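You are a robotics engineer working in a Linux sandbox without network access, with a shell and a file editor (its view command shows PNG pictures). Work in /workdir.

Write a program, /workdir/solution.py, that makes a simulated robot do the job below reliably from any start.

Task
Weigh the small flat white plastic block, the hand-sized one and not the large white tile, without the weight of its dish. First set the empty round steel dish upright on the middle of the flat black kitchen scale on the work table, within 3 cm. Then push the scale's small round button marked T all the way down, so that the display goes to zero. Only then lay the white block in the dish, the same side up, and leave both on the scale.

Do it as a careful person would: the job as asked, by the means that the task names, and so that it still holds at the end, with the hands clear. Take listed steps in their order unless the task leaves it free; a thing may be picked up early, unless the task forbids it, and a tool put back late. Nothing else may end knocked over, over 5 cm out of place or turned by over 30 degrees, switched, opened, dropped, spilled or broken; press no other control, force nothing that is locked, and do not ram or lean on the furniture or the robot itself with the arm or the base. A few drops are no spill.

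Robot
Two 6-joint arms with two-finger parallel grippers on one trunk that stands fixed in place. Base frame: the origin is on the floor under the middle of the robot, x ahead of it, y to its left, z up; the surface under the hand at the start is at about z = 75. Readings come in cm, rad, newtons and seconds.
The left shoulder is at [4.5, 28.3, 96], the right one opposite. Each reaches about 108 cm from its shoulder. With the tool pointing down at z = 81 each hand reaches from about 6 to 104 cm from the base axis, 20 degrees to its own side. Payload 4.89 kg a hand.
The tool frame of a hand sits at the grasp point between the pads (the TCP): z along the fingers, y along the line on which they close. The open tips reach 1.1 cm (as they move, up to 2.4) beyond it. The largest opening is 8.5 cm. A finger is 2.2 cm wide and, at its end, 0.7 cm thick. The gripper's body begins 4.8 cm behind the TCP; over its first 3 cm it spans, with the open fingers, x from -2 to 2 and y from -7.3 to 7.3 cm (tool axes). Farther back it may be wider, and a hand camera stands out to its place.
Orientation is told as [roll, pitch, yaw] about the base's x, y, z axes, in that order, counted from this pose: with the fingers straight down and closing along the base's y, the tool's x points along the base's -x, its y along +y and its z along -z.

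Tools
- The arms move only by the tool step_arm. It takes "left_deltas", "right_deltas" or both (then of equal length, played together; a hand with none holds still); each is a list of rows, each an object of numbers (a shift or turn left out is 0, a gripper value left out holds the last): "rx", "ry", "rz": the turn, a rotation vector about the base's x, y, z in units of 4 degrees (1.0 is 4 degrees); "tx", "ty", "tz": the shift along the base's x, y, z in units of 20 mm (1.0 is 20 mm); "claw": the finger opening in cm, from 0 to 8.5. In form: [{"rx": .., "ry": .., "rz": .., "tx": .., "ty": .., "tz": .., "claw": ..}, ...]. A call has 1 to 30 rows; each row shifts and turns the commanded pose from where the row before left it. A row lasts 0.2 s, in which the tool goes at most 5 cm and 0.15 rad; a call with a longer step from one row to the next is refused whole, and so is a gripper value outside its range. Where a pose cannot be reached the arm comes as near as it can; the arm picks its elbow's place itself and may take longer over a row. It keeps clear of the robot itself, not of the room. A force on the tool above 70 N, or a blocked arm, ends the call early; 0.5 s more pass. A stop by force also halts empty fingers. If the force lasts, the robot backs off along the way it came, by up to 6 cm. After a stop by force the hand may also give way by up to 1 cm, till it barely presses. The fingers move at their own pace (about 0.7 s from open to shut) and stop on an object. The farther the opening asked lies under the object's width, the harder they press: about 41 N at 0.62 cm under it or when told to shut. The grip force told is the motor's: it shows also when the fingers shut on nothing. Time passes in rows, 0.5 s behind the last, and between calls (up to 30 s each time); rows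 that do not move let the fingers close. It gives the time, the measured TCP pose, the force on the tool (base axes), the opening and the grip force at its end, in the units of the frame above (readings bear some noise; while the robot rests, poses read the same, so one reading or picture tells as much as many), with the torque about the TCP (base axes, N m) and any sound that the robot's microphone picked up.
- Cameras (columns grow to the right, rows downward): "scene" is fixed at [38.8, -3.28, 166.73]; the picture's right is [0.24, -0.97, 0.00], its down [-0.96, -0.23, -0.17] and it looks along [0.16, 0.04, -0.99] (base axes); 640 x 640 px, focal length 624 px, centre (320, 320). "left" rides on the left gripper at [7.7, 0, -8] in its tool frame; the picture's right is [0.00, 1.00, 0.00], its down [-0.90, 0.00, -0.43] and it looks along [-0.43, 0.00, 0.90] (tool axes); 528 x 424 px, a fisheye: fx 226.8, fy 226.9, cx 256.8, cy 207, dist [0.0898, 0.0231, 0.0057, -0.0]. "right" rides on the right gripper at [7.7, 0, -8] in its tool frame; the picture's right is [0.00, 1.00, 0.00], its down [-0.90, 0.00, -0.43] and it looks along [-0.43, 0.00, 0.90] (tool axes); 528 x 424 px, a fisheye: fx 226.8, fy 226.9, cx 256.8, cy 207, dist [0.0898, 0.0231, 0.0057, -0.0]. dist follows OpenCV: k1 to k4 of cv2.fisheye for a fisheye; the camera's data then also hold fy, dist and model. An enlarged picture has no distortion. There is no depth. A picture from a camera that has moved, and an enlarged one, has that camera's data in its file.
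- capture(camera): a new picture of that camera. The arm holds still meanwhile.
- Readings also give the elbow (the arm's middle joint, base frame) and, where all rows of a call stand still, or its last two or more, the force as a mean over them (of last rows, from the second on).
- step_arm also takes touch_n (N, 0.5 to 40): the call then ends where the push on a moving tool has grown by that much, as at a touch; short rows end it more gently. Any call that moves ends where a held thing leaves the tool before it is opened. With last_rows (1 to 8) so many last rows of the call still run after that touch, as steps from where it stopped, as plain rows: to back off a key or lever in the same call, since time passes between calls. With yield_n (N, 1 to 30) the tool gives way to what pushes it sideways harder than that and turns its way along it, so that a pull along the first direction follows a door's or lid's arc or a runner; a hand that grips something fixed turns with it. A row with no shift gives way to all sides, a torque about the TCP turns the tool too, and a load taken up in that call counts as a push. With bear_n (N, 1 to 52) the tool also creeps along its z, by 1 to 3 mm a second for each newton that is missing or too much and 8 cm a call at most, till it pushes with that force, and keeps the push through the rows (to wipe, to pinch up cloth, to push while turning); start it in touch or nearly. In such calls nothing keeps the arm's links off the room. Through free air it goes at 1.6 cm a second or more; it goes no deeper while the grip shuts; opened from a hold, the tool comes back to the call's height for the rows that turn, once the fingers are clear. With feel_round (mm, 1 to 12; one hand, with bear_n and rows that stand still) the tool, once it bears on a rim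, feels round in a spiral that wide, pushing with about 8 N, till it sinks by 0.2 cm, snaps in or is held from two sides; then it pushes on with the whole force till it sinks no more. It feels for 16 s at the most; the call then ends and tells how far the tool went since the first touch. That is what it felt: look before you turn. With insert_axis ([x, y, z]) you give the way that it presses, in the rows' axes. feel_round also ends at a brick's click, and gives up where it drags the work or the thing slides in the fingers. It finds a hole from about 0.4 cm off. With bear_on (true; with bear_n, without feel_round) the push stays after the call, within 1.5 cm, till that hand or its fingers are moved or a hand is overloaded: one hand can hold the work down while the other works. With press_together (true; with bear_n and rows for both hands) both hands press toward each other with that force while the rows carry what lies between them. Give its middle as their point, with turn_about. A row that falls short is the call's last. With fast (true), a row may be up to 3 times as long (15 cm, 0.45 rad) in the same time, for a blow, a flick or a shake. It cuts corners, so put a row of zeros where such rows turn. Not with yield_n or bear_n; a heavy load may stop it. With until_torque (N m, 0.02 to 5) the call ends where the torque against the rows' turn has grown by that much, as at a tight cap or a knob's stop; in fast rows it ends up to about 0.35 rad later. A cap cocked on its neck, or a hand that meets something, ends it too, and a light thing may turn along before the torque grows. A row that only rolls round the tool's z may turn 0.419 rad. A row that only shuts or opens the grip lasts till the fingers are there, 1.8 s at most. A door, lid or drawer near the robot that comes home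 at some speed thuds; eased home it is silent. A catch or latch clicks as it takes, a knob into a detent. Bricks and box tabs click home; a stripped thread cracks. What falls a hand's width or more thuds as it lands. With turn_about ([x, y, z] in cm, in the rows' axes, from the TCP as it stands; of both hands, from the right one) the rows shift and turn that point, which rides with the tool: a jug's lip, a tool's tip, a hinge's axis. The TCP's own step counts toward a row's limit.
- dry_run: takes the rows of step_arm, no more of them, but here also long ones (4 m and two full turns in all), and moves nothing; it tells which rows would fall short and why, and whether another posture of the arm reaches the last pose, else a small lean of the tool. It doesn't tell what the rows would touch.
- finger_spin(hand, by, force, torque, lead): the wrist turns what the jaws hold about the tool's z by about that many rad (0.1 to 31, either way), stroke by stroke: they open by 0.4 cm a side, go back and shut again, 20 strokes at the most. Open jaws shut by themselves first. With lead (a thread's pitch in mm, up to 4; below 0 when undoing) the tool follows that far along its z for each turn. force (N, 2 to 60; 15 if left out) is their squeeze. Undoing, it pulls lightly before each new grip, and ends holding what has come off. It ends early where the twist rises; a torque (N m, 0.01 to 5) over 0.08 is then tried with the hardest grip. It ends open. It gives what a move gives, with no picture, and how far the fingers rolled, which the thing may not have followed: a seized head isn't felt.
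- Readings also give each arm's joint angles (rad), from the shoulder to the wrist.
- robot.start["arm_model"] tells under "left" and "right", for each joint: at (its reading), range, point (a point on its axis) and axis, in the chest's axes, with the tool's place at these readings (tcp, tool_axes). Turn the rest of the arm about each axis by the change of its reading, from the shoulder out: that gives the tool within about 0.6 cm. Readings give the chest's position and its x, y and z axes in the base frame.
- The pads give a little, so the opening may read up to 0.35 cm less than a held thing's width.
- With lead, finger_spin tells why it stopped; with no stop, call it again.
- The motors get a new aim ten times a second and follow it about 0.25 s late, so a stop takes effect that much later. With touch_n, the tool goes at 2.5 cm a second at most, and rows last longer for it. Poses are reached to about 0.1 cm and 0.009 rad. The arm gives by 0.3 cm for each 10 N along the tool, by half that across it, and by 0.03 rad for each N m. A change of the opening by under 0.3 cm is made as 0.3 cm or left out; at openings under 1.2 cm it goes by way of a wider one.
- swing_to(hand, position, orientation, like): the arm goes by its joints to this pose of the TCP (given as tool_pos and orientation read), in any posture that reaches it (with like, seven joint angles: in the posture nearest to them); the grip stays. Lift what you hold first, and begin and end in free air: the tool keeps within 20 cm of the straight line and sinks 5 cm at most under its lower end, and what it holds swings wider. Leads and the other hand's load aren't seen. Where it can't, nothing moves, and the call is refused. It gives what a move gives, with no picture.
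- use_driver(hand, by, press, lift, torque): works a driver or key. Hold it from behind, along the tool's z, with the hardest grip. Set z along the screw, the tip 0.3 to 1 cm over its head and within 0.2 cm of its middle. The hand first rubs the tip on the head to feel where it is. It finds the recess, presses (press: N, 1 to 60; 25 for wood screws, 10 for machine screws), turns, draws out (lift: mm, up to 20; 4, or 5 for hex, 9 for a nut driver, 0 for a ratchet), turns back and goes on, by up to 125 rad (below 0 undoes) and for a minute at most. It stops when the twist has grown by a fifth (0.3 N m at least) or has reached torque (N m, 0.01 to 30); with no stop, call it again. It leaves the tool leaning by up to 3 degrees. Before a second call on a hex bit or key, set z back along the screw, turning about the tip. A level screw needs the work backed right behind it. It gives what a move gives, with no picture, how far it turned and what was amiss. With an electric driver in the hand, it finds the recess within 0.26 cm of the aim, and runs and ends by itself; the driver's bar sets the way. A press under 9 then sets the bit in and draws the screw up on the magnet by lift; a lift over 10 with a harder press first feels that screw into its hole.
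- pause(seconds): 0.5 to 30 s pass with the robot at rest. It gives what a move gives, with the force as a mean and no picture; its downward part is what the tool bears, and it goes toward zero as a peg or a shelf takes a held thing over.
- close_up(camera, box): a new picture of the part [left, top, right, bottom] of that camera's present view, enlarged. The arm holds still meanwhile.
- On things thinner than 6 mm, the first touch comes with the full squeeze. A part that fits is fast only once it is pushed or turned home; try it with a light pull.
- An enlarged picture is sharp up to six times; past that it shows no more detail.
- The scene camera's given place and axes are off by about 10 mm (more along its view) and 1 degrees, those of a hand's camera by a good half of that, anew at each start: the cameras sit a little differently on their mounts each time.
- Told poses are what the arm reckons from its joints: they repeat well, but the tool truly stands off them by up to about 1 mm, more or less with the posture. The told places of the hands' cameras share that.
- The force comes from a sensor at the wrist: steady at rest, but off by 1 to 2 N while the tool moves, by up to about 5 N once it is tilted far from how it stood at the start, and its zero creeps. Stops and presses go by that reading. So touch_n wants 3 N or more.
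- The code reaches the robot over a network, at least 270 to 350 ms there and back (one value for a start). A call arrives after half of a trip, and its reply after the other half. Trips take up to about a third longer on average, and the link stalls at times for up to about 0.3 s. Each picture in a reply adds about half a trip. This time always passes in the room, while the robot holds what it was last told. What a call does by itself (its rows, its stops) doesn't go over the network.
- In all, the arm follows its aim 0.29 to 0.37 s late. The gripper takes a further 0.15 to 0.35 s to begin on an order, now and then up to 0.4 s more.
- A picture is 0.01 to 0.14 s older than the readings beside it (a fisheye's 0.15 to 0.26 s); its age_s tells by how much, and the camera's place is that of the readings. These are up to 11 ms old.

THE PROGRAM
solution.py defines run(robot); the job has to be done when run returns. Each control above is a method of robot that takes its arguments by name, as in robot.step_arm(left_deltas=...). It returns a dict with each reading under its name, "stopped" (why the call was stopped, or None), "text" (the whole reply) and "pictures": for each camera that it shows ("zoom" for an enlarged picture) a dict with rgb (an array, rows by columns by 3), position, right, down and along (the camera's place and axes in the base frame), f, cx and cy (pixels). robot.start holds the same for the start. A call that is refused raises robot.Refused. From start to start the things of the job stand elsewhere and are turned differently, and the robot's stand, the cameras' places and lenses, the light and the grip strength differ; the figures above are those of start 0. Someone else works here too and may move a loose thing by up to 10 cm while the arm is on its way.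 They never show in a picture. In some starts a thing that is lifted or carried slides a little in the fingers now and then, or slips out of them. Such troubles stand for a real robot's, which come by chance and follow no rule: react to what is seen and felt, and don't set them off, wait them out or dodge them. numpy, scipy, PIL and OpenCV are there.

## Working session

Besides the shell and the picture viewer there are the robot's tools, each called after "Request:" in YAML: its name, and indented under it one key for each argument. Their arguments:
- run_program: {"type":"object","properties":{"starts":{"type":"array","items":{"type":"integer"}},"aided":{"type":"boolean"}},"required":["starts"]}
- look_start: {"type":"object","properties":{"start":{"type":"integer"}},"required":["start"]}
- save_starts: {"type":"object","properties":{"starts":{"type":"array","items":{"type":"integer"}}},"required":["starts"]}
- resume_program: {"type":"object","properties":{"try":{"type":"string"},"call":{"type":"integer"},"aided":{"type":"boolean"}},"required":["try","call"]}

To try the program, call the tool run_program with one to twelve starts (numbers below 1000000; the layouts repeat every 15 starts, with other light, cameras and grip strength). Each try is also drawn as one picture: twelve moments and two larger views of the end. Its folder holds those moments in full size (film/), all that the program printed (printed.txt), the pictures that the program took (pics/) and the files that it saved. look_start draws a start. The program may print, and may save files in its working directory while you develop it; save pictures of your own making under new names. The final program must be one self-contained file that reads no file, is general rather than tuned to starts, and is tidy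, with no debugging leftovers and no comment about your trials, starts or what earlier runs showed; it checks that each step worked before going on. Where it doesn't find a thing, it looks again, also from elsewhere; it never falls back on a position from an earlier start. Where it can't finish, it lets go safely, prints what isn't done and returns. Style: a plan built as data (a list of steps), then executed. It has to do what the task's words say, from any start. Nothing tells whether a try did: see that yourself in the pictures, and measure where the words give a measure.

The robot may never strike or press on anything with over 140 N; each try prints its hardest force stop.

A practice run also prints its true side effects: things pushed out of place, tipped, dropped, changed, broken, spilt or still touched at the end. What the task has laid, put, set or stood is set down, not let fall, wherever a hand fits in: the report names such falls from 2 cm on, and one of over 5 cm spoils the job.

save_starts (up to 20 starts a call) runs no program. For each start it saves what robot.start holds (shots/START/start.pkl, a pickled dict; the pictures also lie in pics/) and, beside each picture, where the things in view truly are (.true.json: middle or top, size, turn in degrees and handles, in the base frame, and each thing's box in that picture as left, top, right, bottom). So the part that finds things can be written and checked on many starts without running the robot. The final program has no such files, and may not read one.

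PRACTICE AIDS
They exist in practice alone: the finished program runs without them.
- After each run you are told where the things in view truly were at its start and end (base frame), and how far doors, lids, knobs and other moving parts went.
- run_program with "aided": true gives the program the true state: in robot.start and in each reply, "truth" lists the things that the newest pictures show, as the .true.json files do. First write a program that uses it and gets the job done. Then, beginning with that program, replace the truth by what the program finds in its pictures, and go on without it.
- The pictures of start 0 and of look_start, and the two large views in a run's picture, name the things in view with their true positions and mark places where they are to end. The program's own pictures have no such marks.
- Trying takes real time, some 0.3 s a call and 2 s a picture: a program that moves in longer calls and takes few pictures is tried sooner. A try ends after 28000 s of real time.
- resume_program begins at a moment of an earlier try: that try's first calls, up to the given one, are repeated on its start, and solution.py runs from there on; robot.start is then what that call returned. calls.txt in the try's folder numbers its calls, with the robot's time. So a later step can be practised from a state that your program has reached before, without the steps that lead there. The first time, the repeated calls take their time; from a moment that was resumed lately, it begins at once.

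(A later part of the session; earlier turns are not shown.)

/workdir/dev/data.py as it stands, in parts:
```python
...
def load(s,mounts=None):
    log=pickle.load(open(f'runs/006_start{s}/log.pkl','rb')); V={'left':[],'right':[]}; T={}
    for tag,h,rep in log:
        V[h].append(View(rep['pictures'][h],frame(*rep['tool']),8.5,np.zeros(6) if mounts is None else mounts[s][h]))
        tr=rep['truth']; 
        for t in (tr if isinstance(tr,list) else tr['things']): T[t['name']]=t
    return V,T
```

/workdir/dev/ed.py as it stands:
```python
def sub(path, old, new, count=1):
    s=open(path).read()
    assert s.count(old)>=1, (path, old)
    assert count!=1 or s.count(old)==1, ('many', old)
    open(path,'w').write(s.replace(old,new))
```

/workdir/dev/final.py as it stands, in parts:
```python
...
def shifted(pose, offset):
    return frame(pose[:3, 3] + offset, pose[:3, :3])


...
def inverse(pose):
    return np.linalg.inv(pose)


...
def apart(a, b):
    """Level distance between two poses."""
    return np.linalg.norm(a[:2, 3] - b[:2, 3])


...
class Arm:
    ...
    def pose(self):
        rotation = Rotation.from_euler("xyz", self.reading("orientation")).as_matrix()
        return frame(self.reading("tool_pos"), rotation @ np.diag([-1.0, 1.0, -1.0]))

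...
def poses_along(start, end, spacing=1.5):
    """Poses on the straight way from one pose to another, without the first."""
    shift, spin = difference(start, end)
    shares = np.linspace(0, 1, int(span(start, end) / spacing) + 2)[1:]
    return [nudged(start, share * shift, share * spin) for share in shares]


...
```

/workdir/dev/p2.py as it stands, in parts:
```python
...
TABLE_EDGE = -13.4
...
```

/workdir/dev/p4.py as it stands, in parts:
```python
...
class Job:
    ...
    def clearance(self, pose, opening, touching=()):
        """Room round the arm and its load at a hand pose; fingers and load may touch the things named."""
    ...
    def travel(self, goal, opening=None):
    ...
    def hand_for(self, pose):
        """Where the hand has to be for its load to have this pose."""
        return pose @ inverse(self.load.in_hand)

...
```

```bash
cd /workdir && sed -n 1,330p dev/p4.py
```

```text
# ---------------------------------------------------------------- the job

SURVEY = [tool((44, 22, 102), 0, 20), tool((45, 6, 95), -35, 25), tool((45, -12, 96), 0, 30),
          tool((45, -22, 92), 45, 20)]
HUBS = [tool((46, 8, 90), -10, 10), tool((44, 22, 98), -10, 10)]
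IDLE = tool((28, -48, 108))
DETOURS = list(product((0, -5, -10, -16), (0, 7, -7), (0, 3, 7, 14)))
HOVER = 3.25
ROOM = 1.5
SPREAD = 7.5
ON_SCALE = ("table", "scale", "dish", "block")
SEATING_TURNS = (0.0, 8.5, -8.5)

# Finger openings round a thing and on it, the range that they read when they hold it, and its first lift.
Jaws = namedtuple("Jaws", "open shut least most lift")
JAWS = {"dish": Jaws(3.0, 0.0, 0.1, 1.2, SCALE_TOP + 1.8), "block": Jaws(8.0, 5.0, 5.5, 6.8, 2.0)}
Load = namedtuple("Load", "name in_hand taken_from")


def hovering(pose):
    """Hand pose drawn back along the fingers till they are well above their work."""
    return backed(pose, HOVER / -pose[2, 2])


def dish_grips():
    """Hand poses in the dish's frame that pinch its wall, with what speaks against each."""
    for bearing, lean, flip in product(range(0, 360, 15), (0, 8, 15, 26, 36), (0, 180)):
        wall = flat(0, 0, 0, bearing - 90) @ frame((0, 7.2, DISH_TOP), turn(X, -18))
        half_depth = min(2.5, 2.75 - 1.1 * np.sin(np.radians(lean))) / 2
        middle = wall @ tool((0, 0, -half_depth), flip, lean)
        yield backed(middle, tip_reach(0.4) - half_depth / np.cos(np.radians(lean))), 0.3 * abs(lean - 8)


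def block_grips(most_cost=np.inf):
    """Hand poses in the block's frame that take it by its long sides, with what speaks against each."""
    for yaw, lean, offset in product((90, -90), range(-30, 31, 10), range(-2, 3)):
        grip = tool((0, offset - 0.2, 0.25 + 1.1 * abs(np.sin(np.radians(lean)))), yaw, lean)
        cost = 0.3 * abs(lean) + 4 * abs(offset) + (15 if abs(lean) > 20 or abs(offset) > 1 else 0)
        if cost <= most_cost:
            yield backed(grip, tip_reach(BLOCK_WIDTH)), cost


def block_presses():
    """Hand poses in the block's frame with the finger tips spread along its top, so that it turns with them."""
    for side, yaw, lean, offset in product((0, 180), (0, 15, -15), (15, 30, 42), (0, 1.3)):
        press = flat(0, -0.2, BLOCK_TOP, side) @ tool((-offset, 0, 0), yaw, lean)
        yield press @ frame((-1.1, 0, -tip_reach(SPREAD))), 0.4 * lean + 0.2 * abs(yaw) + 6 * offset


def slide_between(start, end):
    """A move on the table as one vector: shift along x and y, and turn as way at the block's corners."""
    shift, spin = difference(start, end)
    return np.array([shift[0], shift[1], 5 * spin[2]])


def heading(pose):
    """How far the hand is turned from having its camera towards its shoulder."""
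    return np.degrees(np.arctan2(-pose[1, 0], -pose[0, 0])) + 10


def awkwardness(pose):
    return 0.1 * abs(heading(pose))


class Job:
    """What the robot knows of the table, and the things that its left hand can do there."""

    def __init__(self, robot):
        readings = dict(robot.start)
        self.robot, self.arm, self.idle_arm = robot, Arm(robot, "left", readings), Arm(robot, "right", readings)
        self.mount = np.zeros(6)
        self.at, self.missed_at, self.unsure, self.snags = {}, {}, set(), []
        self.load = None
        self.surveyed = self.tared = self.hemmed_in = self.withdrawn = False
        self.push, self.survey_rise = 15.0, 0.0

    # ------------------------------------------------------------ clearance and routes

    def gap(self, points, radii=0.0, touching=()):
        """Least distance from spheres to the things on the table, bar the load and those named."""
        skipped = (*touching, self.load and self.load.name)
        return min(((distances(name, pose, points) - radii).min()
                    for name, pose in self.at.items() if name not in skipped), default=np.inf)

    def clearance(self, pose, opening, touching=()):
        """Room round the arm and its load at a hand pose; fingers and load may touch the things named."""
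        links = self.arm.spheres(pose)
        if links is None:
            return -np.inf
        fingers = finger_spheres(round(opening, 1))
        if self.load:
            fingers = np.r_[fingers, np.pad(apply(self.load.in_hand, SKINS[self.load.name]), ((0, 0), (0, 1)))]
        return min(self.gap(links[:, :3], links[:, 3]), self.gap(apply(pose, fingers[:, :3]), fingers[:, 3], touching))

    def best(self, options, room_at, room=ROOM, least=0.4):
        """The cheapest option with enough room or, failing that, the roomiest if it will do; else None."""
        roomiest, most = None, least
        for option, _ in sorted(options, key=lambda pair: pair[1]):
            found = room_at(option)
            if found >= room:
                return option
            if found > most:
                roomiest, most = option, found
        return roomiest

    def route(self, start, goal):
        """Corners of a clear way between two poses, as tight as its ends only near them; or None."""
        opening = self.arm.opening
        ends = [(end, min(self.clearance(end, opening), ROOM) - 0.15) for end in (start, goal)]
        shifts = DETOURS + [(0, 0, abs(goal[2, 3] - start[2, 3]))]
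        stops = [shifted(end, shift) for end in (start, goal) for shift in shifts]
        last = len(shifts)

        def has_room(pose):
            found = self.clearance(pose, opening)
            return found >= ROOM - 0.2 or any(found >= room + 0.1 * span(pose, end) for end, room in ends)

        @lru_cache(maxsize=None)
        def is_clear(first, second):
            poses = poses_along(stops[first], stops[second])
            return all(has_room(pose) for stagger in (2, 0, 1, 3) for pose in poses[stagger::4])

        ways = np.array([(0, out, last + back, last) for out, back in product(range(last), repeat=2)])
        lengths = np.linalg.norm(np.diff(np.array(stops)[ways, :3, 3], axis=1), axis=2).sum(axis=1)
        for _, out, back, _ in ways[np.argsort(lengths, kind="stable")]:
            if is_clear(0, out) and is_clear(last, back) and is_clear(out, back):
                return [stops[out], stops[back], goal]
        return None

    def way_to(self, goal):
        """A clear way from here; a wide turn is made in the open, and the way round that the wrist allows."""
        start = self.arm.pose
        if abs(heading(goal) - heading(start)) < 150 and (way := self.route(start, goal)):
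            return way
        for hub in HUBS:
            if (out := self.route(start, hub)) and (back := self.route(hub, goal)):
                return out + back
        raise Setback("there is no clear way for the hand")

    def travel(self, goal, opening=None):
        self.withdrawn = False
        if opening is not None and opening < self.arm.opening - 0.3:
            self.arm.grip(opening)
        for pose in self.way_to(goal):
            self.arm.move(pose, 1.8 if self.load else 3.0)
        if opening is not None and opening > self.arm.opening + 0.3:
            self.arm.grip(opening)

    def carry(self, place):
        """Bring the load to a pose, keeping it low for as much of the way as is clear."""
        start, goal = self.arm.pose, self.hand_for(place)
        if goal[2, 3] > start[2, 3] + 2:
            line = poses_along(shifted(goal, (start[2, 3] - goal[2, 3]) * Z), start, 2.0)
            stop = next((pose for pose in line if self.clearance(pose, self.arm.opening, ("table",)) > 2.5), start)
            if apart(stop, start) > 5:
                self.travel(stop)
        self.travel(goal)

    # ------------------------------------------------------------ looking

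    def look(self):
        picture = self.robot.capture(camera="left")["pictures"]["left"]
        return View(picture, self.arm.pose, self.arm.opening, self.mount)

    def look_from(self, pose):
        self.travel(pose, 8.5)
        return self.look()

    def look_at(self, target, yaw, distance=15.0):
        """A picture of a spot from about that side, from as steeply above as the room allows."""
        def room_at(pose):
            rims = np.c_[ring(5.0, 6), np.full(6, 2.0)] + target
            sight = np.linspace(apply(pose, (7.7, 0, -8)), rims, 14)[:-1].reshape(-1, 3)
            return min(self.clearance(pose, 8.5), 3 * distances("locker", self.at["locker"], sight).min() + 3)

        options = [(tool(target, yaw + swing, lean) @ frame((-3, 0, -distance)), lean + 0.6 * abs(swing))
                   for lean in range(0, 61, 12) for swing in range(-80, 81, 20)]
        pose = self.best(options, room_at, room=3.0, least=ROOM)
        if pose is None:
            raise Setback("there is no room to look closely")
        return self.look_from(pose)

    def search(self, name, views, area=WORK_AREA):
        return find(THINGS[name], views, area, (TABLE, TABLE + SCALE_TOP) if name != "scale" else ())

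    def survey(self):
        """Clear the view, find the furniture, calibrate the hand camera and find the three things."""
        if not self.at:
            for arm in (self.idle_arm, self.arm):
                arm.move(shifted(arm.pose, -max(arm.pose[0, 3] - 42, 0) * X), 4.0)
            self.idle_arm.move(IDLE, 4.0)
        rise, self.survey_rise = self.survey_rise, self.survey_rise + 4.0
        views = [self.look_from(shifted(pose, rise * Z)) for pose in SURVEY]
        self.locate(views, ("locker", "scale"), 10)
        views += [self.look_at(apply(self.at["scale"], (-2, -4, 0)), yaw + 4 * rise, distance)
                  for yaw, distance in ((-60, 16), (0, 10), (60, 16))]
        self.locate(views, THINGS, 50)
        self.surveyed = True

    def locate(self, views, names, least_marks):
        """Calibrate the camera on these views, by at least so many marks, and find things in them."""
        mount, marks = calibrate(views)
        if marks < least_marks:
            raise Setback("the hand camera could not be calibrated")
        self.mount = mount
        for view in views:
            view.pose = view.mounted(mount)
        for name in names:
            pose = self.search(name, views)
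            if pose is None:
                raise Setback(f"the {name} was not found")
            self.at[name] = pose
        self.at["table"] = self.at["locker"]

    def refresh(self):
        """Look again, from two sides, at each thing that was handled or may have moved."""
        for attempt in range(8):
            if not self.unsure:
                return
            name = next(name for name in ("dish", "block", "scale") if name in self.unsure)
            target = self.at[name][:3, 3]
            yaws = (30, -35) if self.arm.pose[1, 0] < 0 else (-35, 30)
            views = [self.look_at(target, yaw + (0, 20, -20)[attempt % 3]) for yaw in yaws]
            area = target[[0, 0, 1, 1]] + [-18, 18, -18, 18]
            for other in sorted(self.unsure):
                if other != name and apart(self.at[other], frame(target)) > 8:
                    continue
                pose = self.search(other, views, area)
                if pose is not None:
                    self.at[other] = pose
                    if apart(pose, frame(target)) < 9:
                        self.unsure.discard(other)
                elif other == name and attempt % 2:
                    pose = self.search(name, views + [self.look_from(pose) for pose in SURVEY])
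                    self.at[name] = self.at[name] if pose is None else pose
        if self.unsure:
            raise Setback(f"lost sight of the {' and the '.join(sorted(self.unsure))}")

    def recognise(self, name, view):
        """The pose of a resting thing in a picture, provided that it is still where it was."""
        known = self.at[name]
        pose, support = refit(THINGS[name], known, view, RESTING, [known])
        if support > THINGS[name].least_support - 0.2 and apart(pose, known) < 1.5:
            return pose
        if name in self.missed_at and apart(self.missed_at[name], known) < 0.5:
            return known  # missed here before, and then found here by a closer look
        self.missed_at[name] = known
        self.unsure.add(name)
        raise Setback(f"the {name} is not where it was")

    def check_load(self):
        """See how the load sits in the fingers; gives the picture."""
        name, view = self.load.name, self.look()
        slid = [self.arm.pose @ frame((along, 0, 0), turn(Y, swing)) @ self.load.in_hand
                for along, swing in product((0, -1.2, 1.2), (0, -12, 12, -24, 24))]
        pose, support = refit(THINGS[name], self.arm.pose @ self.load.in_hand, view, LOOSE, slid)
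        if not self.holds(name) or support < THINGS[name].least_support - 0.15:
            raise Setback(f"the {name} does not sit in the fingers as it should")
        self.load = self.load._replace(in_hand=inverse(self.arm.pose) @ pose)
        self.at[name] = pose
        return view

    # ------------------------------------------------------------ taking and leaving

    def holds(self, name):
        return JAWS[name].least < self.arm.opening < JAWS[name].most

    def is_raised(self, name):
        return self.at[name][2, 3] > TABLE + 0.3

    def is_on_scale(self, name):
        return self.is_raised(name) and apart(self.at[name], self.at["scale"]) < 17

    def reach_room(self, name, pose, opening, lift=None):
        """Room for the hand at its work on a thing, on the way there and, if it lifts, on the way up."""
        touching = (name, "table", "scale") if self.is_on_scale(name) else (name, "table")
        poses = [pose, hovering(pose)] + ([shifted(pose, lift * Z)] if lift else [])
        return min(self.clearance(pose, opening, touching) for pose in poses)

    def choose_grip(self, name, grips, room, least=0.2, place=None):
        """The handiest grip on a thing that has room, where the thing is or at another place."""
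        place = self.at[name] if place is None else place

        def room_at(grip):
            found = self.reach_room(name, place @ grip, JAWS[name].open, JAWS[name].lift)
            if name == "dish" and found > least:
                return min(found, self.clearance(self.over_pan(place) @ grip, JAWS[name].open, ON_SCALE))
            return found

        options = [(grip, cost + awkwardness(place @ grip)) for grip, cost in grips if awkwardness(place @ grip) < 12]
        return self.best(options, room_at, room, least)

    def hover_over(self, name, spot, opening):
        """Bring the hand just short of a pose in a thing's frame, and see that the thing is still there."""
        self.travel(hovering(self.at[name] @ spot), opening)
        self.at[name] = self.recognise(name, self.look())
        self.arm.move(hovering(self.at[name] @ spot), 1.0)
        return self.at[name] @ spot

    def take(self, name, grip):
        if grip is None:
            raise Setback(f"there is no room to take the {name}")
        pose = self.hover_over(name, grip, JAWS[name].open)
        self.unsure.add(name)
        if self.arm.feel(pose, 6.0, 0.5) and np.linalg.norm(difference(self.arm.pose, pose)[0]) > 0.4:
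            raise Setback(f"the fingers met something on the way to the {name}")
        self.arm.grip(JAWS[name].shut)
        self.load = Load(name, inverse(self.arm.pose) @ self.at[name], self.at[name])
        if not self.holds(name):
            raise Setback(f"the fingers missed the {name}")
        self.arm.move(shifted(self.arm.pose, max(TABLE + JAWS[name].lift - self.at[name][2, 3], 1.5) * Z), 0.8)
        self.check_load()

    def hand_for(self, pose):
        """Where the hand has to be for its load to have this pose."""
        return pose @ inverse(self.load.in_hand)

    def lower(self, pose, leeway):
        """Lower the load on to a place by touch; tells how far above it the load came to rest."""
        goal = self.hand_for(pose)
        self.arm.move(shifted(goal, (self.arm.pose[2, 3] - goal[2, 3]) * Z), 0.8)
        touched = self.arm.feel(shifted(goal, -1.6 * Z), 4.0, 0.2)
        height = self.arm.pose[2, 3] - goal[2, 3]
        if not self.holds(self.load.name) or not touched or height > leeway:
            raise Setback(f"the {self.load.name} did not come down as it should")
        return height

    def release(self):
```

```bash
cd /workdir && sed -n '331,$p' dev/p4.py
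```

```text
        name = self.load.name
        self.at[name], self.load = self.arm.pose @ self.load.in_hand, None
        self.arm.grip(min(JAWS[name].open, 7.4))
        self.arm.move(hovering(self.arm.pose), 1.0)

    def return_load(self):
        """Take the load back to where it came from."""
        if self.load and self.holds(self.load.name):
            if apart(self.load.taken_from, self.arm.pose @ self.load.in_hand) > 1.5:
                self.travel(self.hand_for(shifted(self.load.taken_from, 2.5 * Z)))

    def let_go(self):
        """Set down whatever is in the hand, and leave the hand free."""
        if self.load:
            self.unsure |= {self.load.name, "dish", "scale"}
            if self.holds(self.load.name):
                height = (self.arm.pose @ self.load.in_hand)[2, 3] - TABLE
                self.arm.feel(shifted(self.arm.pose, -(height + 1.5) * Z), 4.0)
            self.release()
        elif self.clearance(self.arm.pose, self.arm.opening) < ROOM:
            self.arm.move(hovering(self.arm.pose), 1.0)

    # ------------------------------------------------------------ the dish

    def over_pan(self, dish, rise=0.0):
        return flat(*apply(self.at["scale"], PAN) + rise * Z, yaw_of(dish))

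    def dish_is_centred(self):
        dish = self.at["dish"]
        pan = self.over_pan(dish)
        return (apart(dish, pan) < (2.0 if self.tared else 1.3)
                and abs(dish[2, 3] - pan[2, 3]) < 0.6 and tilt_of(dish) < 5)

    def set_dish(self):
        self.take("dish", self.choose_grip("dish", dish_grips(), room=2.0))
        self.unsure.add("scale")
        if self.is_on_scale("block"):
            self.unsure.add("block")
        else:
            self.tared = False
        self.carry(self.over_pan(self.at["dish"], 1.8))
        view = self.check_load()
        view.hide(apply(self.at["dish"], SKINS["dish"]))
        if fit(THINGS["scale"], self.at["scale"], [view], RESTING, (0.5, 0.3), least_seen=0.1)[1] < 0.4:
            raise Setback("the scale is not where it was")
        self.lower(self.over_pan(self.at["dish"]), 1.2)
        self.release()

    # ------------------------------------------------------------ the button

    def tare(self):
        if self.is_on_scale("block"):
            raise Setback("the block is on the scale already")
        scale = self.at["scale"]
        presses = [(backed(tool(BUTTON, yaw, lean), tip_reach(0)), 0.6 * lean)
                   for yaw in range(0, 360, 15) for lean in (0, 8)]
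        press = self.best([(press, cost + awkwardness(scale @ press)) for press, cost in presses],
                          lambda press: self.reach_room("scale", scale @ press, 0.0), room=1.0, least=0.2)
        if press is None:
            raise Setback("there is no room to reach the button")
        pose = self.hover_over("scale", press, 0.0)
        if not self.arm.feel(backed(pose, -1.0), 4.0, 0.2) or self.arm.pose[2, 3] > pose[2, 3] + 0.6:
            raise Setback("the fingers did not come down on the button")
        self.arm.bear(self.push)
        self.arm.move(hovering(pose), 1.5)
        for yaw in (0, -35, 35):
            view = self.look_at(apply(self.at["scale"], (-4, 0, SCALE_TOP)), yaw)
            self.at.update({name: self.recognise(name, view) for name in ("scale", "dish")})
            if shows_zero(view, self.at["scale"]):
                self.tared = True
                return
        self.push = min(self.push + 12, 50)
        raise Setback("the display does not show zero")

    # ------------------------------------------------------------ the block

    def block_is_in_dish(self):
        inside = inverse(self.at["dish"]) @ self.at["block"]
        return apart(inside, np.eye(4)) < 1.5 and inside[2, 3] < DISH_FLOOR + 1.7 and tilt_of(inside) < 12

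    def block_is_free(self):
        """Whether the fingers fit round the block with ease, or no slide would help them to."""
        return (self.hemmed_in or self.is_raised("block")
                or self.choose_grip("block", block_grips(10), 2.0, 2.0) is not None)

    def slide_plan(self):
        """A press on the block and a pose to slide it to, at which the fingers have room round it; or None."""
        start, locker = self.at["block"], self.at["locker"]
        presses = sorted(block_presses(), key=lambda pair: pair[1] + awkwardness(start @ pair[0]))
        rooms = [self.reach_room("block", start @ press, SPREAD) for press, _ in presses]
        room = np.clip(max(rooms) - 0.3, 0.6, ROOM)
        presses = [press for (press, _), found in zip(presses, rooms) if found > room]
        grips = list(block_grips(6.5))

        def block_gap(pose):
            return self.gap(apply(pose, SKINS["block"]), touching=("block", "table"))

        def repeats_snag(end):
            move = slide_between(start, end)
            return any(move @ snag > 0.6 * np.linalg.norm(move) * np.linalg.norm(snag) for snag in self.snags)

        ends = [nudged(start, locker[:3, :3] @ (x, y, 0), np.radians(spin) * Z) for x, y, spin
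                in product((0, 1, -1, 2.5, -2.5, 5, -5), range(-12, 25, 3), range(-90, 91, 15))]
        for end in sorted(ends, key=lambda end: np.linalg.norm(slide_between(start, end))) if presses else ():
            if (inverse(locker) @ end)[0, 3] < TABLE_EDGE + 3.5 or block_gap(end) < 1.0 or repeats_snag(end):
                continue
            way = poses_along(start, end, 2.0)
            if min(map(block_gap, way)) < min(block_gap(start) - 0.1, 0.6):
                continue
            if self.choose_grip("block", grips, 2.5, 2.5, end) is None:
                continue
            for press in presses:
                if all(self.reach_room("block", pose @ press, SPREAD) > room for pose in way[::-1]):
                    return press, end
        return None

    def slide_block(self):
        plan = self.slide_plan()
        if plan is None:
            self.hemmed_in = True
            return
        press, end = plan
        pose = self.hover_over("block", press, SPREAD)
        self.unsure.add("block")
        if not self.arm.feel(backed(pose, -0.7), 4.0) or self.arm.pose[2, 3] > pose[2, 3] + 0.6:
            raise Setback("the fingers did not come down on the block")
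        self.arm.bear(8.0, *difference(pose, end @ press))
        self.at["block"] = end
        self.arm.grip(8.5)
        self.arm.move(hovering(self.arm.pose), 1.5)
        self.refresh()
        lag = slide_between(self.at["block"], end)
        if np.linalg.norm(lag) > 2.0:
            self.snags.append(lag)

    def over_dish(self, yaw, rise=0.0):
        """Pose of the block with its outer corners equally far from the dish's wall."""
        return flat(*apply(self.at["dish"], (0, 0, DISH_FLOOR + rise)), yaw) @ frame((0.17, 0.04, 0))

    def lay_block(self):
        self.take("block", self.choose_grip("block", block_grips(), room=2.0))
        above = DISH_TOP - DISH_FLOOR + 1.3

        def room_at(yaw):
            return min(self.clearance(self.hand_for(self.over_dish(yaw, above)), BLOCK_WIDTH, ("dish",)),
                       *(self.clearance(self.hand_for(self.over_dish(yaw + spin)), 7.4, ON_SCALE)
                         for spin in SEATING_TURNS))

        now = yaw_of(self.at["block"])
        yaw = self.best([(now + spin, 0.04 * abs(spin) + awkwardness(self.hand_for(self.over_dish(now + spin))))
                         for spin in range(-120, 121, 15)], room_at, room=1.2)
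        if yaw is None:
            raise Setback("there is no room to lay the block in the dish")
        self.carry(self.over_dish(yaw, above))
        view = self.check_load()
        view.hide(apply(self.at["block"], SKINS["block"] * [1.08, 1.05, 1]))
        self.at["dish"] = self.recognise("dish", view)
        if not self.dish_is_centred():
            raise Setback("the dish has left the middle of the scale")
        self.unsure |= {"dish", "scale"}
        self.seat_block(yaw)
        self.release()

    def seat_block(self, yaw):
        """The block's corners meet the dish's wall, so feel for the turn at which it goes deepest."""
        heights = {}
        for spin in SEATING_TURNS:
            heights[spin] = self.lower(self.over_dish(yaw + spin), 2.2)
            self.arm.move(shifted(self.arm.pose, 0.8 * Z), 0.8)
        self.lower(self.over_dish(yaw + min(heights, key=heights.get)), 2.2)

    # ------------------------------------------------------------ the end

    def withdraw(self):
        view = self.look_from(SURVEY[0])
        for name in ("scale", "dish", "block"):
            self.recognise(name, view)
        self.withdrawn = True

    def stand_back(self):
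        self.travel(SURVEY[0])


# ---------------------------------------------------------------- the plan

Step = namedtuple("Step", "aim action done tries")
PLAN = [
    Step("find the scale, the dish and the block", Job.survey, lambda job: job.surveyed, 3),
    Step("look again at what has moved", Job.refresh, lambda job: not job.unsure, 20),
    Step("set the dish on the middle of the scale", Job.set_dish, Job.dish_is_centred, 6),
    Step("push T so that the display shows zero", Job.tare, lambda job: job.tared, 6),
    Step("slide the block to where the fingers fit round it", Job.slide_block, Job.block_is_free, 5),
    Step("lay the block in the dish", Job.lay_block, Job.block_is_in_dish, 6),
    Step("take the hand clear and see that all still holds", Job.withdraw, lambda job: job.withdrawn, 4),
]


def attempt(aim, action, job):
    """Do one action; tells whether it went without a setback."""
    try:
        action(job)
    except Setback as setback:
        print(f"While trying to {aim}: {setback}.")
        return False
    return True


def run(robot):
    job, tried = Job(robot), Counter()
    while step := next((step for step in PLAN if not step.done(job)), None):
        if tried[step.aim] == step.tries:
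            attempt("stand back", Job.stand_back, job)
            print("Not done:", "; ".join(later.aim for later in PLAN[PLAN.index(step):]))
            return
        tried[step.aim] += 1
        if not attempt(step.aim, step.action, job):
            attempt("take the load back", Job.return_load, job)
            attempt("let go", Job.let_go, job)
    print("Done: the block lies in the dish on the tared scale.")
```

```bash
cd /workdir && cp -r dev dev_bak3 && cat dev/t19.py && echo ------- && cat dev/t18.py && echo ------- && cat dev/drop.py && echo ------ && cat dev/hooks.py && cat dev/build.sh
```

```text
import glob,sys
from multiprocessing import Pool
exec(open('dev/lv.py').read().split("if __name__")[0])
TH0=THINGS['dish']
TH1=TH0._replace(outlines=[TH0.outlines[0],TH0.outlines[1]._replace(side=-1)])
TH2=TH0._replace(outlines=[TH0.outlines[0],outline([loop(ring(DISH_FLOOR_RADIUS, 40), DISH_FLOOR)], ANY_STEP, spacing=1.0,side=-1)])
S2=np.array([.6,.6,.6,.05,.05,.3])
def G0(e): return [e['pose']@frame((a,0,0),turn(Y,s))@e['load'][1] for a,s in product((0,-1.2,1.2),(0,-12,12,-24,24))]
def G1(e): return [e['pose']@frame((a,0,d),turn(Y,s))@e['load'][1] for a,d,s in product((0,-1.0,1.0),(0,0.7,1.4),(0,-12,12))]
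VARS=[(TH0,G0,LOOSE),(TH1,G0,LOOSE),(TH0,G1,LOOSE),(TH1,G1,LOOSE),(TH2,G1,LOOSE),(TH1,G1,S2),(TH2,G1,S2)]
def one(d):
    try: L=entries(d[5:])
    except Exception: return []
    out=[]
    for e in L[:60]:
        if e['load'] and e['load'][0]=='dish':
            v=view(e); t=e['truth'][NAMES['dish']]; row=[]
            pred=e['pose']@e['load'][1]
            for th,G,sl in VARS:
                p,s=refit(th,pred,v,sl,G(e)); row.append((*(apply(p,(0,0,2.1))-t['centre']),tilt_of(p)-t['tilt'],s))
            out.append((d[5:],e['n'],(t['centre']-apply(pred,(0,0,2.1)))@e['pose'][:3,:3],t['tilt'],np.array(row)))
    return out
if __name__=='__main__':
    R=sum(Pool(2).map(one,sorted(sum((glob.glob(f'runs/{r}_start*') for r in sys.argv[1:]),[]))),[])
    for d,n,sl,tl,row in R:
        if np.linalg.norm(sl)>.7 or tl>3 or np.abs(row[:,3]).max()>4 or np.abs(row[:,:3]).max()>.7: print(d,n,'slid(tool)',sl,'tilt',tl,'err',np.linalg.norm(row[:,:3],axis=1),'dtilt',row[:,3].round(),'sup',row[:,4])
    A=np.array([r[4] for r in R]); E=np.linalg.norm(A[:,:,:3],axis=2)
    print(len(R),'mean',E.mean(0),'max',E.max(0),'tilt',np.abs(A[:,:,3]).mean(0),np.abs(A[:,:,3]).max(0),'sup',A[:,:,4].mean(0),A[:,:,4].min(0))
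-------
exec(open('dev/mock.py').read())
for s in range(15):
    j=MJob(s); ok=mrun(j); o=np.r_[j.at['scale'][:2,3]-[66,14],75]
    for n in ('dish','block'):
        P=[(b@load.in_hand)[:3,3]-o for a,b,op,load,tr in j.trail if load and load.name==n and span(a,b)>0.1]
        print(s,n,*[p.round(0).astype(int) for p in P[:(9 if n=='dish' else -7)]])
-------


# ---- dev: emulate a slip out of the fingers once, part way through a carry
import random
_carry = Job.carry
_D = dict(done=False)
def _carry2(s, place):
    if 'name' not in _D:
        rng = random.Random(str(s.robot.start['left_tool_pos']))
        _D.update(name=DROP_NAME or rng.choice(['dish', 'block']), left=rng.uniform(*DROP_LEFT))
    if _D['done'] or s.load.name != _D['name']: return _carry(s, place)
    play = s.arm.play
    def play2(rows, **o):
        pose = s.arm.pose
        for i, r in enumerate(rows):
            pose = nudged(pose, 2 * np.array([r['tx'], r['ty'], r['tz']]), np.radians(4 * np.array([r['rx'], r['ry'], r['rz']])))
            if apart(pose @ s.load.in_hand, place) < _D['left']:
                play(rows[:i + 1]); _D['done'] = True; _p('DROP', _D, _ps(s.arm.pose @ s.load.in_hand))
                play([{'claw': 8.5}] + [{'tx': 0.0}] * 3); play([{'claw': JAWS[s.load.name].shut}] + [{'tx': 0.0}] * 3)
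                return 'emulated slip'
        return play(rows, **o)
    s.arm.play = play2
    try: return _carry(s, place)
    finally: del s.arm.play
Job.carry = _carry2
------


# ---- dev hooks
import pickle, time as _t
np.set_printoptions(precision=2, suppress=True, linewidth=200)
_SUP = []; _LOG = []; _TR = {}; _F = open('dev.txt', 'w')
def _p(*a): print(*a, file=_F, flush=True)
_NAMES = {'scale': 'kitchen scale', 'dish': 'steel parts dish', 'block': 'white plastic block'}
def _ps(p): return '%s y%.0f t%.1f' % (p[:3, 3].round(2), yaw_of(p), tilt_of(p))
def _err(name, p):
    t = _TR.get(_NAMES.get(name))
    if t is None or p is None: return ''
    c = apply(p, (0, 0, {'scale': .9, 'dish': 2.1, 'block': .7}[name]))
    return 'ERR %s tilt %s' % ((c - t['centre']).round(2), t.get('tilt')) + (' dyaw %.1f' % ((yaw_of(p) + 2.7 - t['yaw'] + 180) % 360 - 180) if name == 'block' else '')
class _Robot:
    def __init__(s, r): s.r = r; s.start = r.start; s.Refused = r.Refused; s.n = 0
    def capture(s, **k):
        s.n += 1; rep = s.r.capture(**k); tr = rep.get('truth')
        for t in (tr if isinstance(tr, list) else tr['things']) if tr else []: _TR[t['name']] = t
        s.pic = rep['pictures']['left']; return rep
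    def step_arm(s, **k):
        s.n += 1; rep = s.r.step_arm(**k); h = 'left' if 'left_deltas' in k else 'right'; rows = k[h + '_deltas']
        _p('   #%d t%.0f' % (s.n, rep['time_s']), h[0], len(rows), {a: b for a, b in k.items() if 'deltas' not in a} or '', rows[0].get('claw', ''), rep[h + '_tool_pos'], np.degrees(rep[h + '_orientation']).round(0), 'F', rep[h + '_ft_force'], 'w', rep[h + '_gripper_width'], rep['stopped'] or '')
        return rep
_look = Job.look
def _look2(s):
    v = _look(s); _LOG.append(dict(n=s.robot.n, pic=s.robot.pic, pose=s.arm.pose, opening=s.arm.opening, truth=dict(_TR), at=dict(s.at), load=tuple(s.load) if s.load else None, mount=s.mount)); _p('   #%d picture' % s.robot.n); return v
Job.look = _look2
_fit, _find, _cal, _depth = fit, find, calibrate, [0]
def _name(th): return next(k for k, v in THINGS.items() if v is th)
def fit(th, g, views, *a, **k):
    p, sup = _fit(th, g, views, *a, **k); _SUP.append(round(float(sup), 2))
    _p('      ' + '    ' * _depth[0] + 'fit', _name(th), len(views), _ps(p), 'sup %.2f' % sup, _err(_name(th), p)); return p, sup
def find(th, *a):
    _depth[0] = 1; p = _find(th, *a); _depth[0] = 0
    _p('      FIND', _name(th), None if p is None else _ps(p), _err(_name(th), p)); return p
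def calibrate(v):
    m, n = _cal(v); _p('      MOUNT', n, m[:3], np.degrees(m[3:])); return m, n
_sz = shows_zero
def shows_zero(*a):
    r = _sz(*a); _p('      ZERO', r); return r
_cl = Job.check_load
def _cl2(s):
    _depth[0] = 1; n = s.load.name; was = s.arm.pose @ s.load.in_hand
    try: return _cl(s)
    finally:
        _depth[0] = 0; sh, sp = difference(was, s.at[n])
        _p('      LOAD', n, _ps(s.at[n]), 'sups', _SUP[-16], max(_SUP[-15:]), 'slid', sh.round(1), np.degrees(sp).round(0), _err(n, s.at[n]))
Job.check_load = _cl2
def _wrap(st):
    def act(job):
        _p('STEP', st.aim)
        try: st.action(job)
        except Setback as e: _p('SETBACK', e); raise
    return st._replace(action=act)
PLAN = [_wrap(st) for st in PLAN]
_run = run
def run(robot):
    try: _run(_Robot(robot))
    finally: pickle.dump(dict(start={k: v for k, v in robot.start.items() if k != 'pictures'}, log=_LOG), open('log.pkl', 'wb'))
#!/bin/bash
cd /workdir
cat dev/p0.py dev/p1.py dev/p2.py dev/p3.py dev/p4.py > dev/final.py
if [ "$1" = final ]; then cp dev/final.py solution.py; else cat dev/final.py dev/hooks.py > solution.py; fi
python3 -m py_compile solution.py && wc -l solution.py
```

```bash
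cd /workdir && cat dev/mock.py && echo ------- && cat dev/fuzz.py && ls runs | tail -30
```

```text
import pickle,time,json,glob,sys
exec(open('dev/final.py').read())
np.set_printoptions(precision=1,suppress=True,linewidth=200)
def rpy(p): return np.degrees(Rotation.from_matrix(p[:3,:3]@np.diag([-1.,1,-1])).as_euler('xyz')).round()
class R: Refused=Exception
class Dummy:
    def hide(s,p): pass
class MArm(Arm):
    _pose=None; _open=8.5; job=None
    @property
    def pose(s): return s._pose
    @property
    def opening(s): return s._open
    def move(s,goal,stride=3.0):
        s.job.trail.append((s._pose,goal,s._open,s.job.load,dict(s.job.truth))); s._pose=goal
    def feel(s,goal,force,stride=.3):
        if force==6.0: s.move(goal); return False
        s.move(backed(goal,0.8)); return True
    def bear(s,force,shift=(0,0,0),spin=(0,0,0)):
        new=nudged(s._pose,shift,spin)
        if force==8.0: s.job.truth['block']=flat(*(p:=new@inverse(s._pose)@s.job.truth['block'])[:2,3],TABLE,yaw_of(p))
        s.move(new)
    def grip(s,o): s._open={0.0:0.4,5.0:6.1}.get(o,o)
def layout(s):
    T={}
    for f in glob.glob(f'shots/{s}/**/*.true.json',recursive=True):
        d=json.load(open(f)); d=d if isinstance(d,list) else d['things']
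        for t in d: T[t['name']]=t
    sc=np.array(T['kitchen scale']['centre']); b=T['white plastic block']
    at=dict(scale=flat(*sc[:2],75),dish=flat(*T['steel parts dish']['centre'][:2],75),block=flat(*b['centre'][:2],75,b['yaw']-2.7),locker=flat(sc[0]-66+65.7,sc[1]-14-24.5,75)); at['table']=at['locker']
    return at
class MJob(Job):
    def __init__(j,s,moved=None):
        r=R(); r.start=pickle.load(open(f'shots/{s}/start.pkl','rb')); Job.__init__(j,r)
        j.arm=MArm(r,'left',dict(r.start)); j.arm.job=j; j.truth=layout(s); j.moved=dict(moved or {}); j.trail=[]; j.notes=[]
    def survey(j):
        j.at=dict(j.truth); j.arm._pose=SURVEY[3]
        for yaw,d in ((-60,16),(0,10),(60,16)): j.look_at(apply(j.at['scale'],(-2,-4,0)),yaw,d)
        j.surveyed=True
    def look(j): return Dummy()
    def search(j,name,views,area=None): return j.truth[name]
    def recognise(j,name,view):
        if name in j.moved: j.truth[name]=j.moved.pop(name); j.unsure.add(name); raise Setback('moved')
        return j.truth[name]
    def check_load(j): j.at[j.load.name]=j.arm.pose@j.load.in_hand; return Dummy()
    def lower(j,pose,leeway): j.arm.move(j.hand_for(pose)); return 0
    def release(j):
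        n=j.load.name; j.truth[n]=j.arm.pose@j.load.in_hand; Job.release(j)
fit=lambda *a,**k:(None,1.0)
shows_zero=lambda *a:True
def mrun(job):
    tried=Counter()
    while step:=next((st for st in PLAN if not st.done(job)),None):
        if tried[step.aim]==min(step.tries,3 if step.tries<10 else 20): return False
        tried[step.aim]+=1
        try: getattr(job,step.action.__name__)()
        except Setback as e:
            if str(e)!='moved': job.notes.append((step.action.__name__,str(e)))
            for a in (job.return_load,job.let_go):
                try: a()
                except Setback as e: job.notes.append((a.__name__,str(e)))
    return True
def free(at,name,pose,gap=0.3):
    """could someone have put the thing there?"""
    if name=='scale': pts=np.array([(x,y,z) for x in np.linspace(-11,11,12) for y in np.linspace(-8.5,8.5,9) for z in (.3,1.8)])
    else: pts=SKINS[name]+[0,0,.1]
    P=apply(pose,pts)
    if name!='dish' and (np.linalg.norm(P[:,:2]-at['dish'][:2,3],axis=1)<6.5+gap).any(): return False
    if name=='block' and distances('block',pose,apply(at['locker'],[(-4.3,-15.1,.1)]))[0]<1.6: return False
    if (inverse(at['locker'])@pose)[0,3]<TABLE_EDGE+{'dish':4,'block':2.5,'scale':7}[name]: return False
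    return min(distances(n,p,P).min() for n,p in at.items() if n not in (name,'table'))>gap
-------
exec(open('dev/mock.py').read())
from multiprocessing import Pool
LIM=float(sys.argv[4]) if len(sys.argv)>4 else 0.9
def one(a):
    name,k=a; rng=np.random.default_rng(k); s=k%15; at=layout(s); moved={}
    for _ in range(300):
        ang=rng.uniform(0,2*np.pi); d=rng.uniform(4,10)
        p=nudged(at[name],(d*np.cos(ang),d*np.sin(ang),0),np.radians(rng.uniform(-10,10))*Z)
        chk=dict(at)
        if name=='block': chk['dish']=flat(*apply(at['scale'],PAN))
        if free(chk,name,p): moved={name:p}; break
    j=MJob(s,moved); t=time.time(); ok=mrun(j)
    worst=(9,)
    for i,(a,b,o,load,tr) in enumerate(j.trail):
        j.at={'locker':tr['locker']}; j.load=load if load and load.name=='dish' else None
        for q in poses_along(a,b,1.0):
            c=j.clearance(q,o)
            if c<worst[0]: worst=(round(float(c),1),i,q[:3,3],rpy(q),load and load.name)
    if worst[0]<LIM: j.notes.append(worst)
    rel=(inverse(at['locker'])@p); 
    return name,k,ok,j.notes,time.time()-t,rel[:2,3]+[65.7,-24.5],round(yaw_of(rel)),bool(moved)
if __name__=='__main__':
    n=0;bad=0;T=[]
    for name,k,ok,notes,t,pos,yaw,m in Pool(2).imap(one,[(sys.argv[1],k) for k in range(int(sys.argv[2]),int(sys.argv[3]))]):
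        n+=1; bad+=not ok; T.append(t)
        if notes or not ok or not m: print(name,k,'L',k%15,ok,m,pos,yaw,'%.0fs'%t,notes[:2],flush=True)
    print(bad,'of',n,'time',np.mean(T),np.max(T))
011_start41
011_start42
011_start43
011_start44
012_start40
012_start43
012_start45
012_start46
012_start47
012_start48
012_start49
012_start50
012_start51
012_start52
012_start54
012_start55
013_start45
013_start51
013_start62
013_start64
013_start67
013_start68
013_start69
013_start71
014_start61
014_start65
014_start72
014_start76
014_start77
014_start80
```

```bash
cd /workdir && cat dev/fs.py && echo ------- && cat dev/t10.py && echo ------ && cat dev/lv.py && echo ----- && cat dev/ed.py; OMP_NUM_THREADS=1 python3 dev/t18.py
```

```text
import re,glob,sys
res={}
for d in sorted(sum((glob.glob(f'runs/{r}_start*') for r in sys.argv[1:]),[])):
    sups=[]
    for line in open(d+'/dev.txt'):
        m=re.match(r'          fit (\w+) (\d+) .* sup ([\d.]+)',line)
        if m: sups.append((float(m[3]),int(m[2])))
        m=re.match(r'      FIND (\w+) (\S+)',line)
        if m: res.setdefault((m[1],sups[-1][1]),[]).append((max(sups)[0],d[9:],m[2]=='None'))
        if 'FIND' in line or 'LOAD' in line: sups=[]
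for k in sorted(res): print(k,len(res[k]),sorted(res[k])[:4])
-------
import re,glob,sys
exec(open('dev/lv.py').read().split("if __name__")[0])
rows=[]
for d in sorted(sum((glob.glob(f'runs/{r}_start*') for r in sys.argv[1:]),[])):
    L={e['n']:e for e in entries(d[5:])}; n=None; seen=set()
    for line in open(d+'/dev.txt'):
        m=re.match(r'\s+#(\d+) picture',line)
        if m: n=int(m[1])
        m=re.match(r'      fit (\w+) 1 ',line)
        if m and (n,m[1]) not in seen and not (L[n]['load'] and L[n]['load'][0] in (m[1],'dish')):
            seen.add((n,m[1])); e=L[n]; name=m[1]; v=view(e); t=e['truth'].get(NAMES[name])
            if e['load']: v.hide(apply(e['pose']@e['load'][1],SKINS['block']*[1.08,1.05,1]))
            c=lambda p: np.linalg.norm(apply(p,(0,0,.7))[:2]-t['centre'][:2])
            p1,s1=fit(THINGS[name],e['at'][name],[v],RESTING,(0.3,0.3,0.3,0.2))
            p2,s2=fit(THINGS[name],e['at'][name],[v],RESTING)
            rows.append((name,d[5:],n,e['pose'][0,3]<45 and e['pose'][2,3]>100,c(e['at'][name]),s1,c(p1),s2,c(p2)))
for name in ('scale','dish','block'):
    for far in (False,True):
        R=[r for r in rows if r[0]==name and r[3]==far and r[4]<1.2]; A=np.array([r[4:] for r in R])
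        print(name,'far' if far else 'near',len(R),'prior err mean/max %.2f %.2f | short sup min %.2f err %.2f %.2f | wide sup min %.2f err %.2f %.2f | best min %.2f'%(A[:,0].mean(),A[:,0].max(),A[:,1].min(),A[:,2].mean(),A[:,2].max(),A[:,3].min(),A[:,4].mean(),A[:,4].max(),np.maximum(A[:,1],A[:,3]).min()))
        for r in sorted(R,key=lambda r:max(r[5],r[7]))[:2]: print('    ',r[1:3],np.array(r[4:]))
    for r in rows:
        if r[0]==name and r[4]>=1.2: print('  MOVED',r[1:3],np.array(r[4:]))
------
import pickle,sys
exec(open('dev/final.py').read())
np.set_printoptions(precision=2,suppress=True,linewidth=200)
NAMES={'scale': 'kitchen scale', 'dish': 'steel parts dish', 'block': 'white plastic block'}
def entries(run): return pickle.load(open(f'runs/{run}/log.pkl','rb'))['log']
def view(e,mount=None): return View(e['pic'],e['pose'],e['opening'],e['mount'] if mount is None else mount)
def draw(v,poses,k=1.3,label=''):
    im=(255*(v.rgb/255)**0.8*(0.6+0.4*v.valid[...,None]))[:,:,::-1].astype(np.uint8); im=cv2.resize(im,None,fx=k,fy=k,interpolation=cv2.INTER_CUBIC)
    for n,p in poses.items():
        if n in THINGS:
            for o in THINGS[n].outlines:
                for q in v.project(apply(p,o.points)): cv2.circle(im,tuple(int(x) for x in (q+.5)*k),1,(0,255,0),-1)
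    cv2.putText(im,label,(5,20),0,0.7,(0,255,255),2); return im
def sheet(ims,cols=3):
    while len(ims)%cols: ims.append(np.zeros_like(ims[0]))
    cv2.imwrite('dev/v.png',np.vstack([np.hstack(ims[i:i+cols]) for i in range(0,len(ims),cols)]))
if __name__=='__main__':
    L=entries(sys.argv[1]); ims=[]
    for e in L:
        if str(e['n']) in sys.argv[2:]:
            at=dict(e['at'])
            if e['load']: at[e['load'][0]]=e['pose']@e['load'][1]
            ims.append(draw(view(e),at,label=str(e['n'])))
    sheet(ims)
-----
def sub(path, old, new, count=1):
    s=open(path).read()
    assert s.count(old)>=1, (path, old)
    assert count!=1 or s.count(old)==1, ('many', old)
    open(path,'w').write(s.replace(old,new))
0 dish [62 -7  4] [62 14  4] [68 14  4] [68 14  2]
0 block [ 57 -25   2] [ 57 -18   2] [57  7 10] [67 14  7]
1 dish [60 -5  4] [62 14  4] [68 14  4] [68 14  2]
1 block [ 56 -33   2] [ 51 -26   5] [57  7 10] [67 14  7]
2 dish [66 -5  4] [68 14  4] [68 14  2]
2 block [ 58 -28   2] [ 53 -21   2] [63  7 10] [68 14  7]
3 dish [60 -5  4] [62 14  4] [68 14  4] [68 14  2]
3 block [ 56 -23   2] [58  7 10] [68 14  7]
4 dish [66 -5  4] [68 14  4] [68 14  2]
4 block [ 58 -28   2] [ 53 -21   2] [63  7 10] [68 14  7]
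5 dish [61 -5  4] [62 14  4] [68 14  4] [68 14  2]
5 block [ 57 -21   2] [57  7 10] [67 14  7]
6 dish [64 -6  4] [64  1  4] [68 14  4] [68 14  2]
6 block [ 56 -26   2] [58  7 10] [68 14  7]
7 dish [64 -5  4] [68 14  4] [68 14  2]
7 block [ 57 -25   2] [ 52 -18   5] [63  7 10] [68 14  7]
8 dish [72 -5  4] [68 14  4] [68 14  2]
8 block [ 58 -28   2] [ 53 -21   2] [63  7 10] [68 14  7]
9 dish [68 -6  4] [68 14  4] [68 14  2]
9 block [ 56 -25   2] [58  7 10] [68 14  7]
10 dish [62 -5  4] [62  2  4] [68 14  4] [68 14  2]
10 block [ 56 -31   2] [ 56 -24   2] [57  7 10] [67 14  7]
11 dish [60 -5  4] [62 14  4] [68 14  4] [68 14  2]
11 block [ 57 -27   2] [ 52 -20   5] [63  7 10] [68 14  7]
12 dish [61 -6  4] [62 14  4] [68 14  4] [68 14  2]
12 block [ 57 -32   2] [ 57 -25   2] [58  7 10] [68 14  7]
13 dish [63 -6  4] [63  1  4] [68 14  4] [68 14  2]
13 block [ 56 -32   2] [ 56 -25   2] [58  7 10] [68 14  7]
14 dish [63 -6  4] [68 14  4] [68 14  2]
14 block [ 56 -23   2] [57  7 10] [67 14  7]
```

```bash
cd /workdir && cat > /tmp/e1.py <<'EOF'
exec(open('dev/ed.py').read())
P='dev/p4.py'
sub(P,"DETOURS = list(product((0, -5, -10, -16), (0, 7, -7), (0, 3, 7, 14)))","DETOURS = list(product((0, -2, -5, -10, -16), (0, 7, -7), (0, 3, 7, 14)))")
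sub(P,'''    def best(self, options''','''    def overhang(self, pose):
        """By how much the load would be too near the table's edge, should it slip out at this hand pose."""
        if not self.load:
            return 0.0
        return max(TABLE_EDGE + 3.5 - (inverse(self.at["table"]) @ pose @ self.load.in_hand)[0, 3], 0.0)

    def best(self, options''')
sub(P,'''        lengths = np.linalg.norm(np.diff(np.array(stops)[ways, :3, 3], axis=1), axis=2).sum(axis=1)
        for _, out, back, _ in ways[np.argsort(lengths, kind="stable")]:''','''        lengths = np.linalg.norm(np.diff(np.array(stops)[ways, :3, 3], axis=1), axis=2).sum(axis=1)
        risks = np.array([self.overhang(stop) for stop in stops])[ways].sum(axis=1)
        for _, out, back, _ in ways[np.argsort(lengths + 8 * risks, kind="stable")]:''')
sub(P,'''        """Bring the load to a pose, keeping it low for as much of the way as is clear."""
        start, goal = self.arm.pose, self.hand_for(place)
        if goal[2, 3] > start[2, 3] + 2:
            line = poses_along(shifted(goal, (start[2, 3] - goal[2, 3]) * Z), start, 2.0)
            stop = next((pose for pose in line if self.clearance(pose, self.arm.opening, ("table",)) > 2.5), start)
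            if apart(stop, start) > 5:
                self.travel(stop)
        self.travel(goal)
''','''        """Bring the load to a pose, keeping it low and over the table for as much of the way as is clear."""
        start, goal = self.arm.pose, self.hand_for(place)
        if goal[2, 3] > start[2, 3] + 2:
            stops = [shifted(start, (x, y, 0)) for x, y in product(np.arange(-1.5, 7, 1.5), range(-40, 41, 2))]
            stop = self.best([(stop, 2 * abs(stop[0, 3] - start[0, 3]) + apart(stop, goal) + 8 * self.overhang(stop))
                              for stop in stops if apart(stop, start) < apart(goal, start)],
                             lambda stop: self.clearance(stop, self.arm.opening, ("table",)), 2.5, 2.5)
            if stop is not None and apart(stop, goal) < apart(start, goal) - 5:
                self.travel(stop)
        self.travel(goal)
''')
EOF
python3 /tmp/e1.py && dev/build.sh && time OMP_NUM_THREADS=1 python3 dev/t18.py | grep block
```

```text
1246 solution.py
0 block [ 57 -25   2] [57 -3  2] [62  7 10] [67 14  7]
1 block [ 56 -33   2] [56 -1  2] [56 -1  5] [62  7 10] [67 14  7]
2 block [ 58 -28   2] [56 -9  2] [58 -2  2] [58  5  9] [68 14  7]
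3 block [ 56 -23   2] [56 -3  2] [56  4  9] [68 14  7]
4 block [ 58 -28   2] [56 -9  2] [58 -2  2] [58  5  9] [68 14  7]
5 block [ 57 -21   2] [57 -1  2] [57 -1  5] [62  7 10] [67 14  7]
6 block [ 56 -26   2] [56 -4  2] [56  3  9] [68 14  7]
7 block [ 57 -25   2] [57 -5  2] [63  7 10] [68 14  7]
8 block [ 58 -28   2] [56 -9  2] [58 -2  2] [58  5  9] [68 14  7]
9 block [ 56 -25   2] [56 -3  2] [56  4  9] [68 14  7]
10 block [ 56 -31   2] [56 -3  2] [56  4  9] [67 14  7]
11 block [ 57 -27   2] [ 55 -27   2] [57 -5  2] [58  7 10] [68 14  7]
12 block [ 57 -32   2] [57 -2  2] [63  7 10] [68 14  7]
13 block [ 56 -32   2] [56 -4  2] [56  3  9] [68 14  7]
14 block [ 56 -23   2] [56 -3  2] [56  4  9] [67 14  7]
real	0m42.635s
user	0m42.097s
sys	0m0.081s
```

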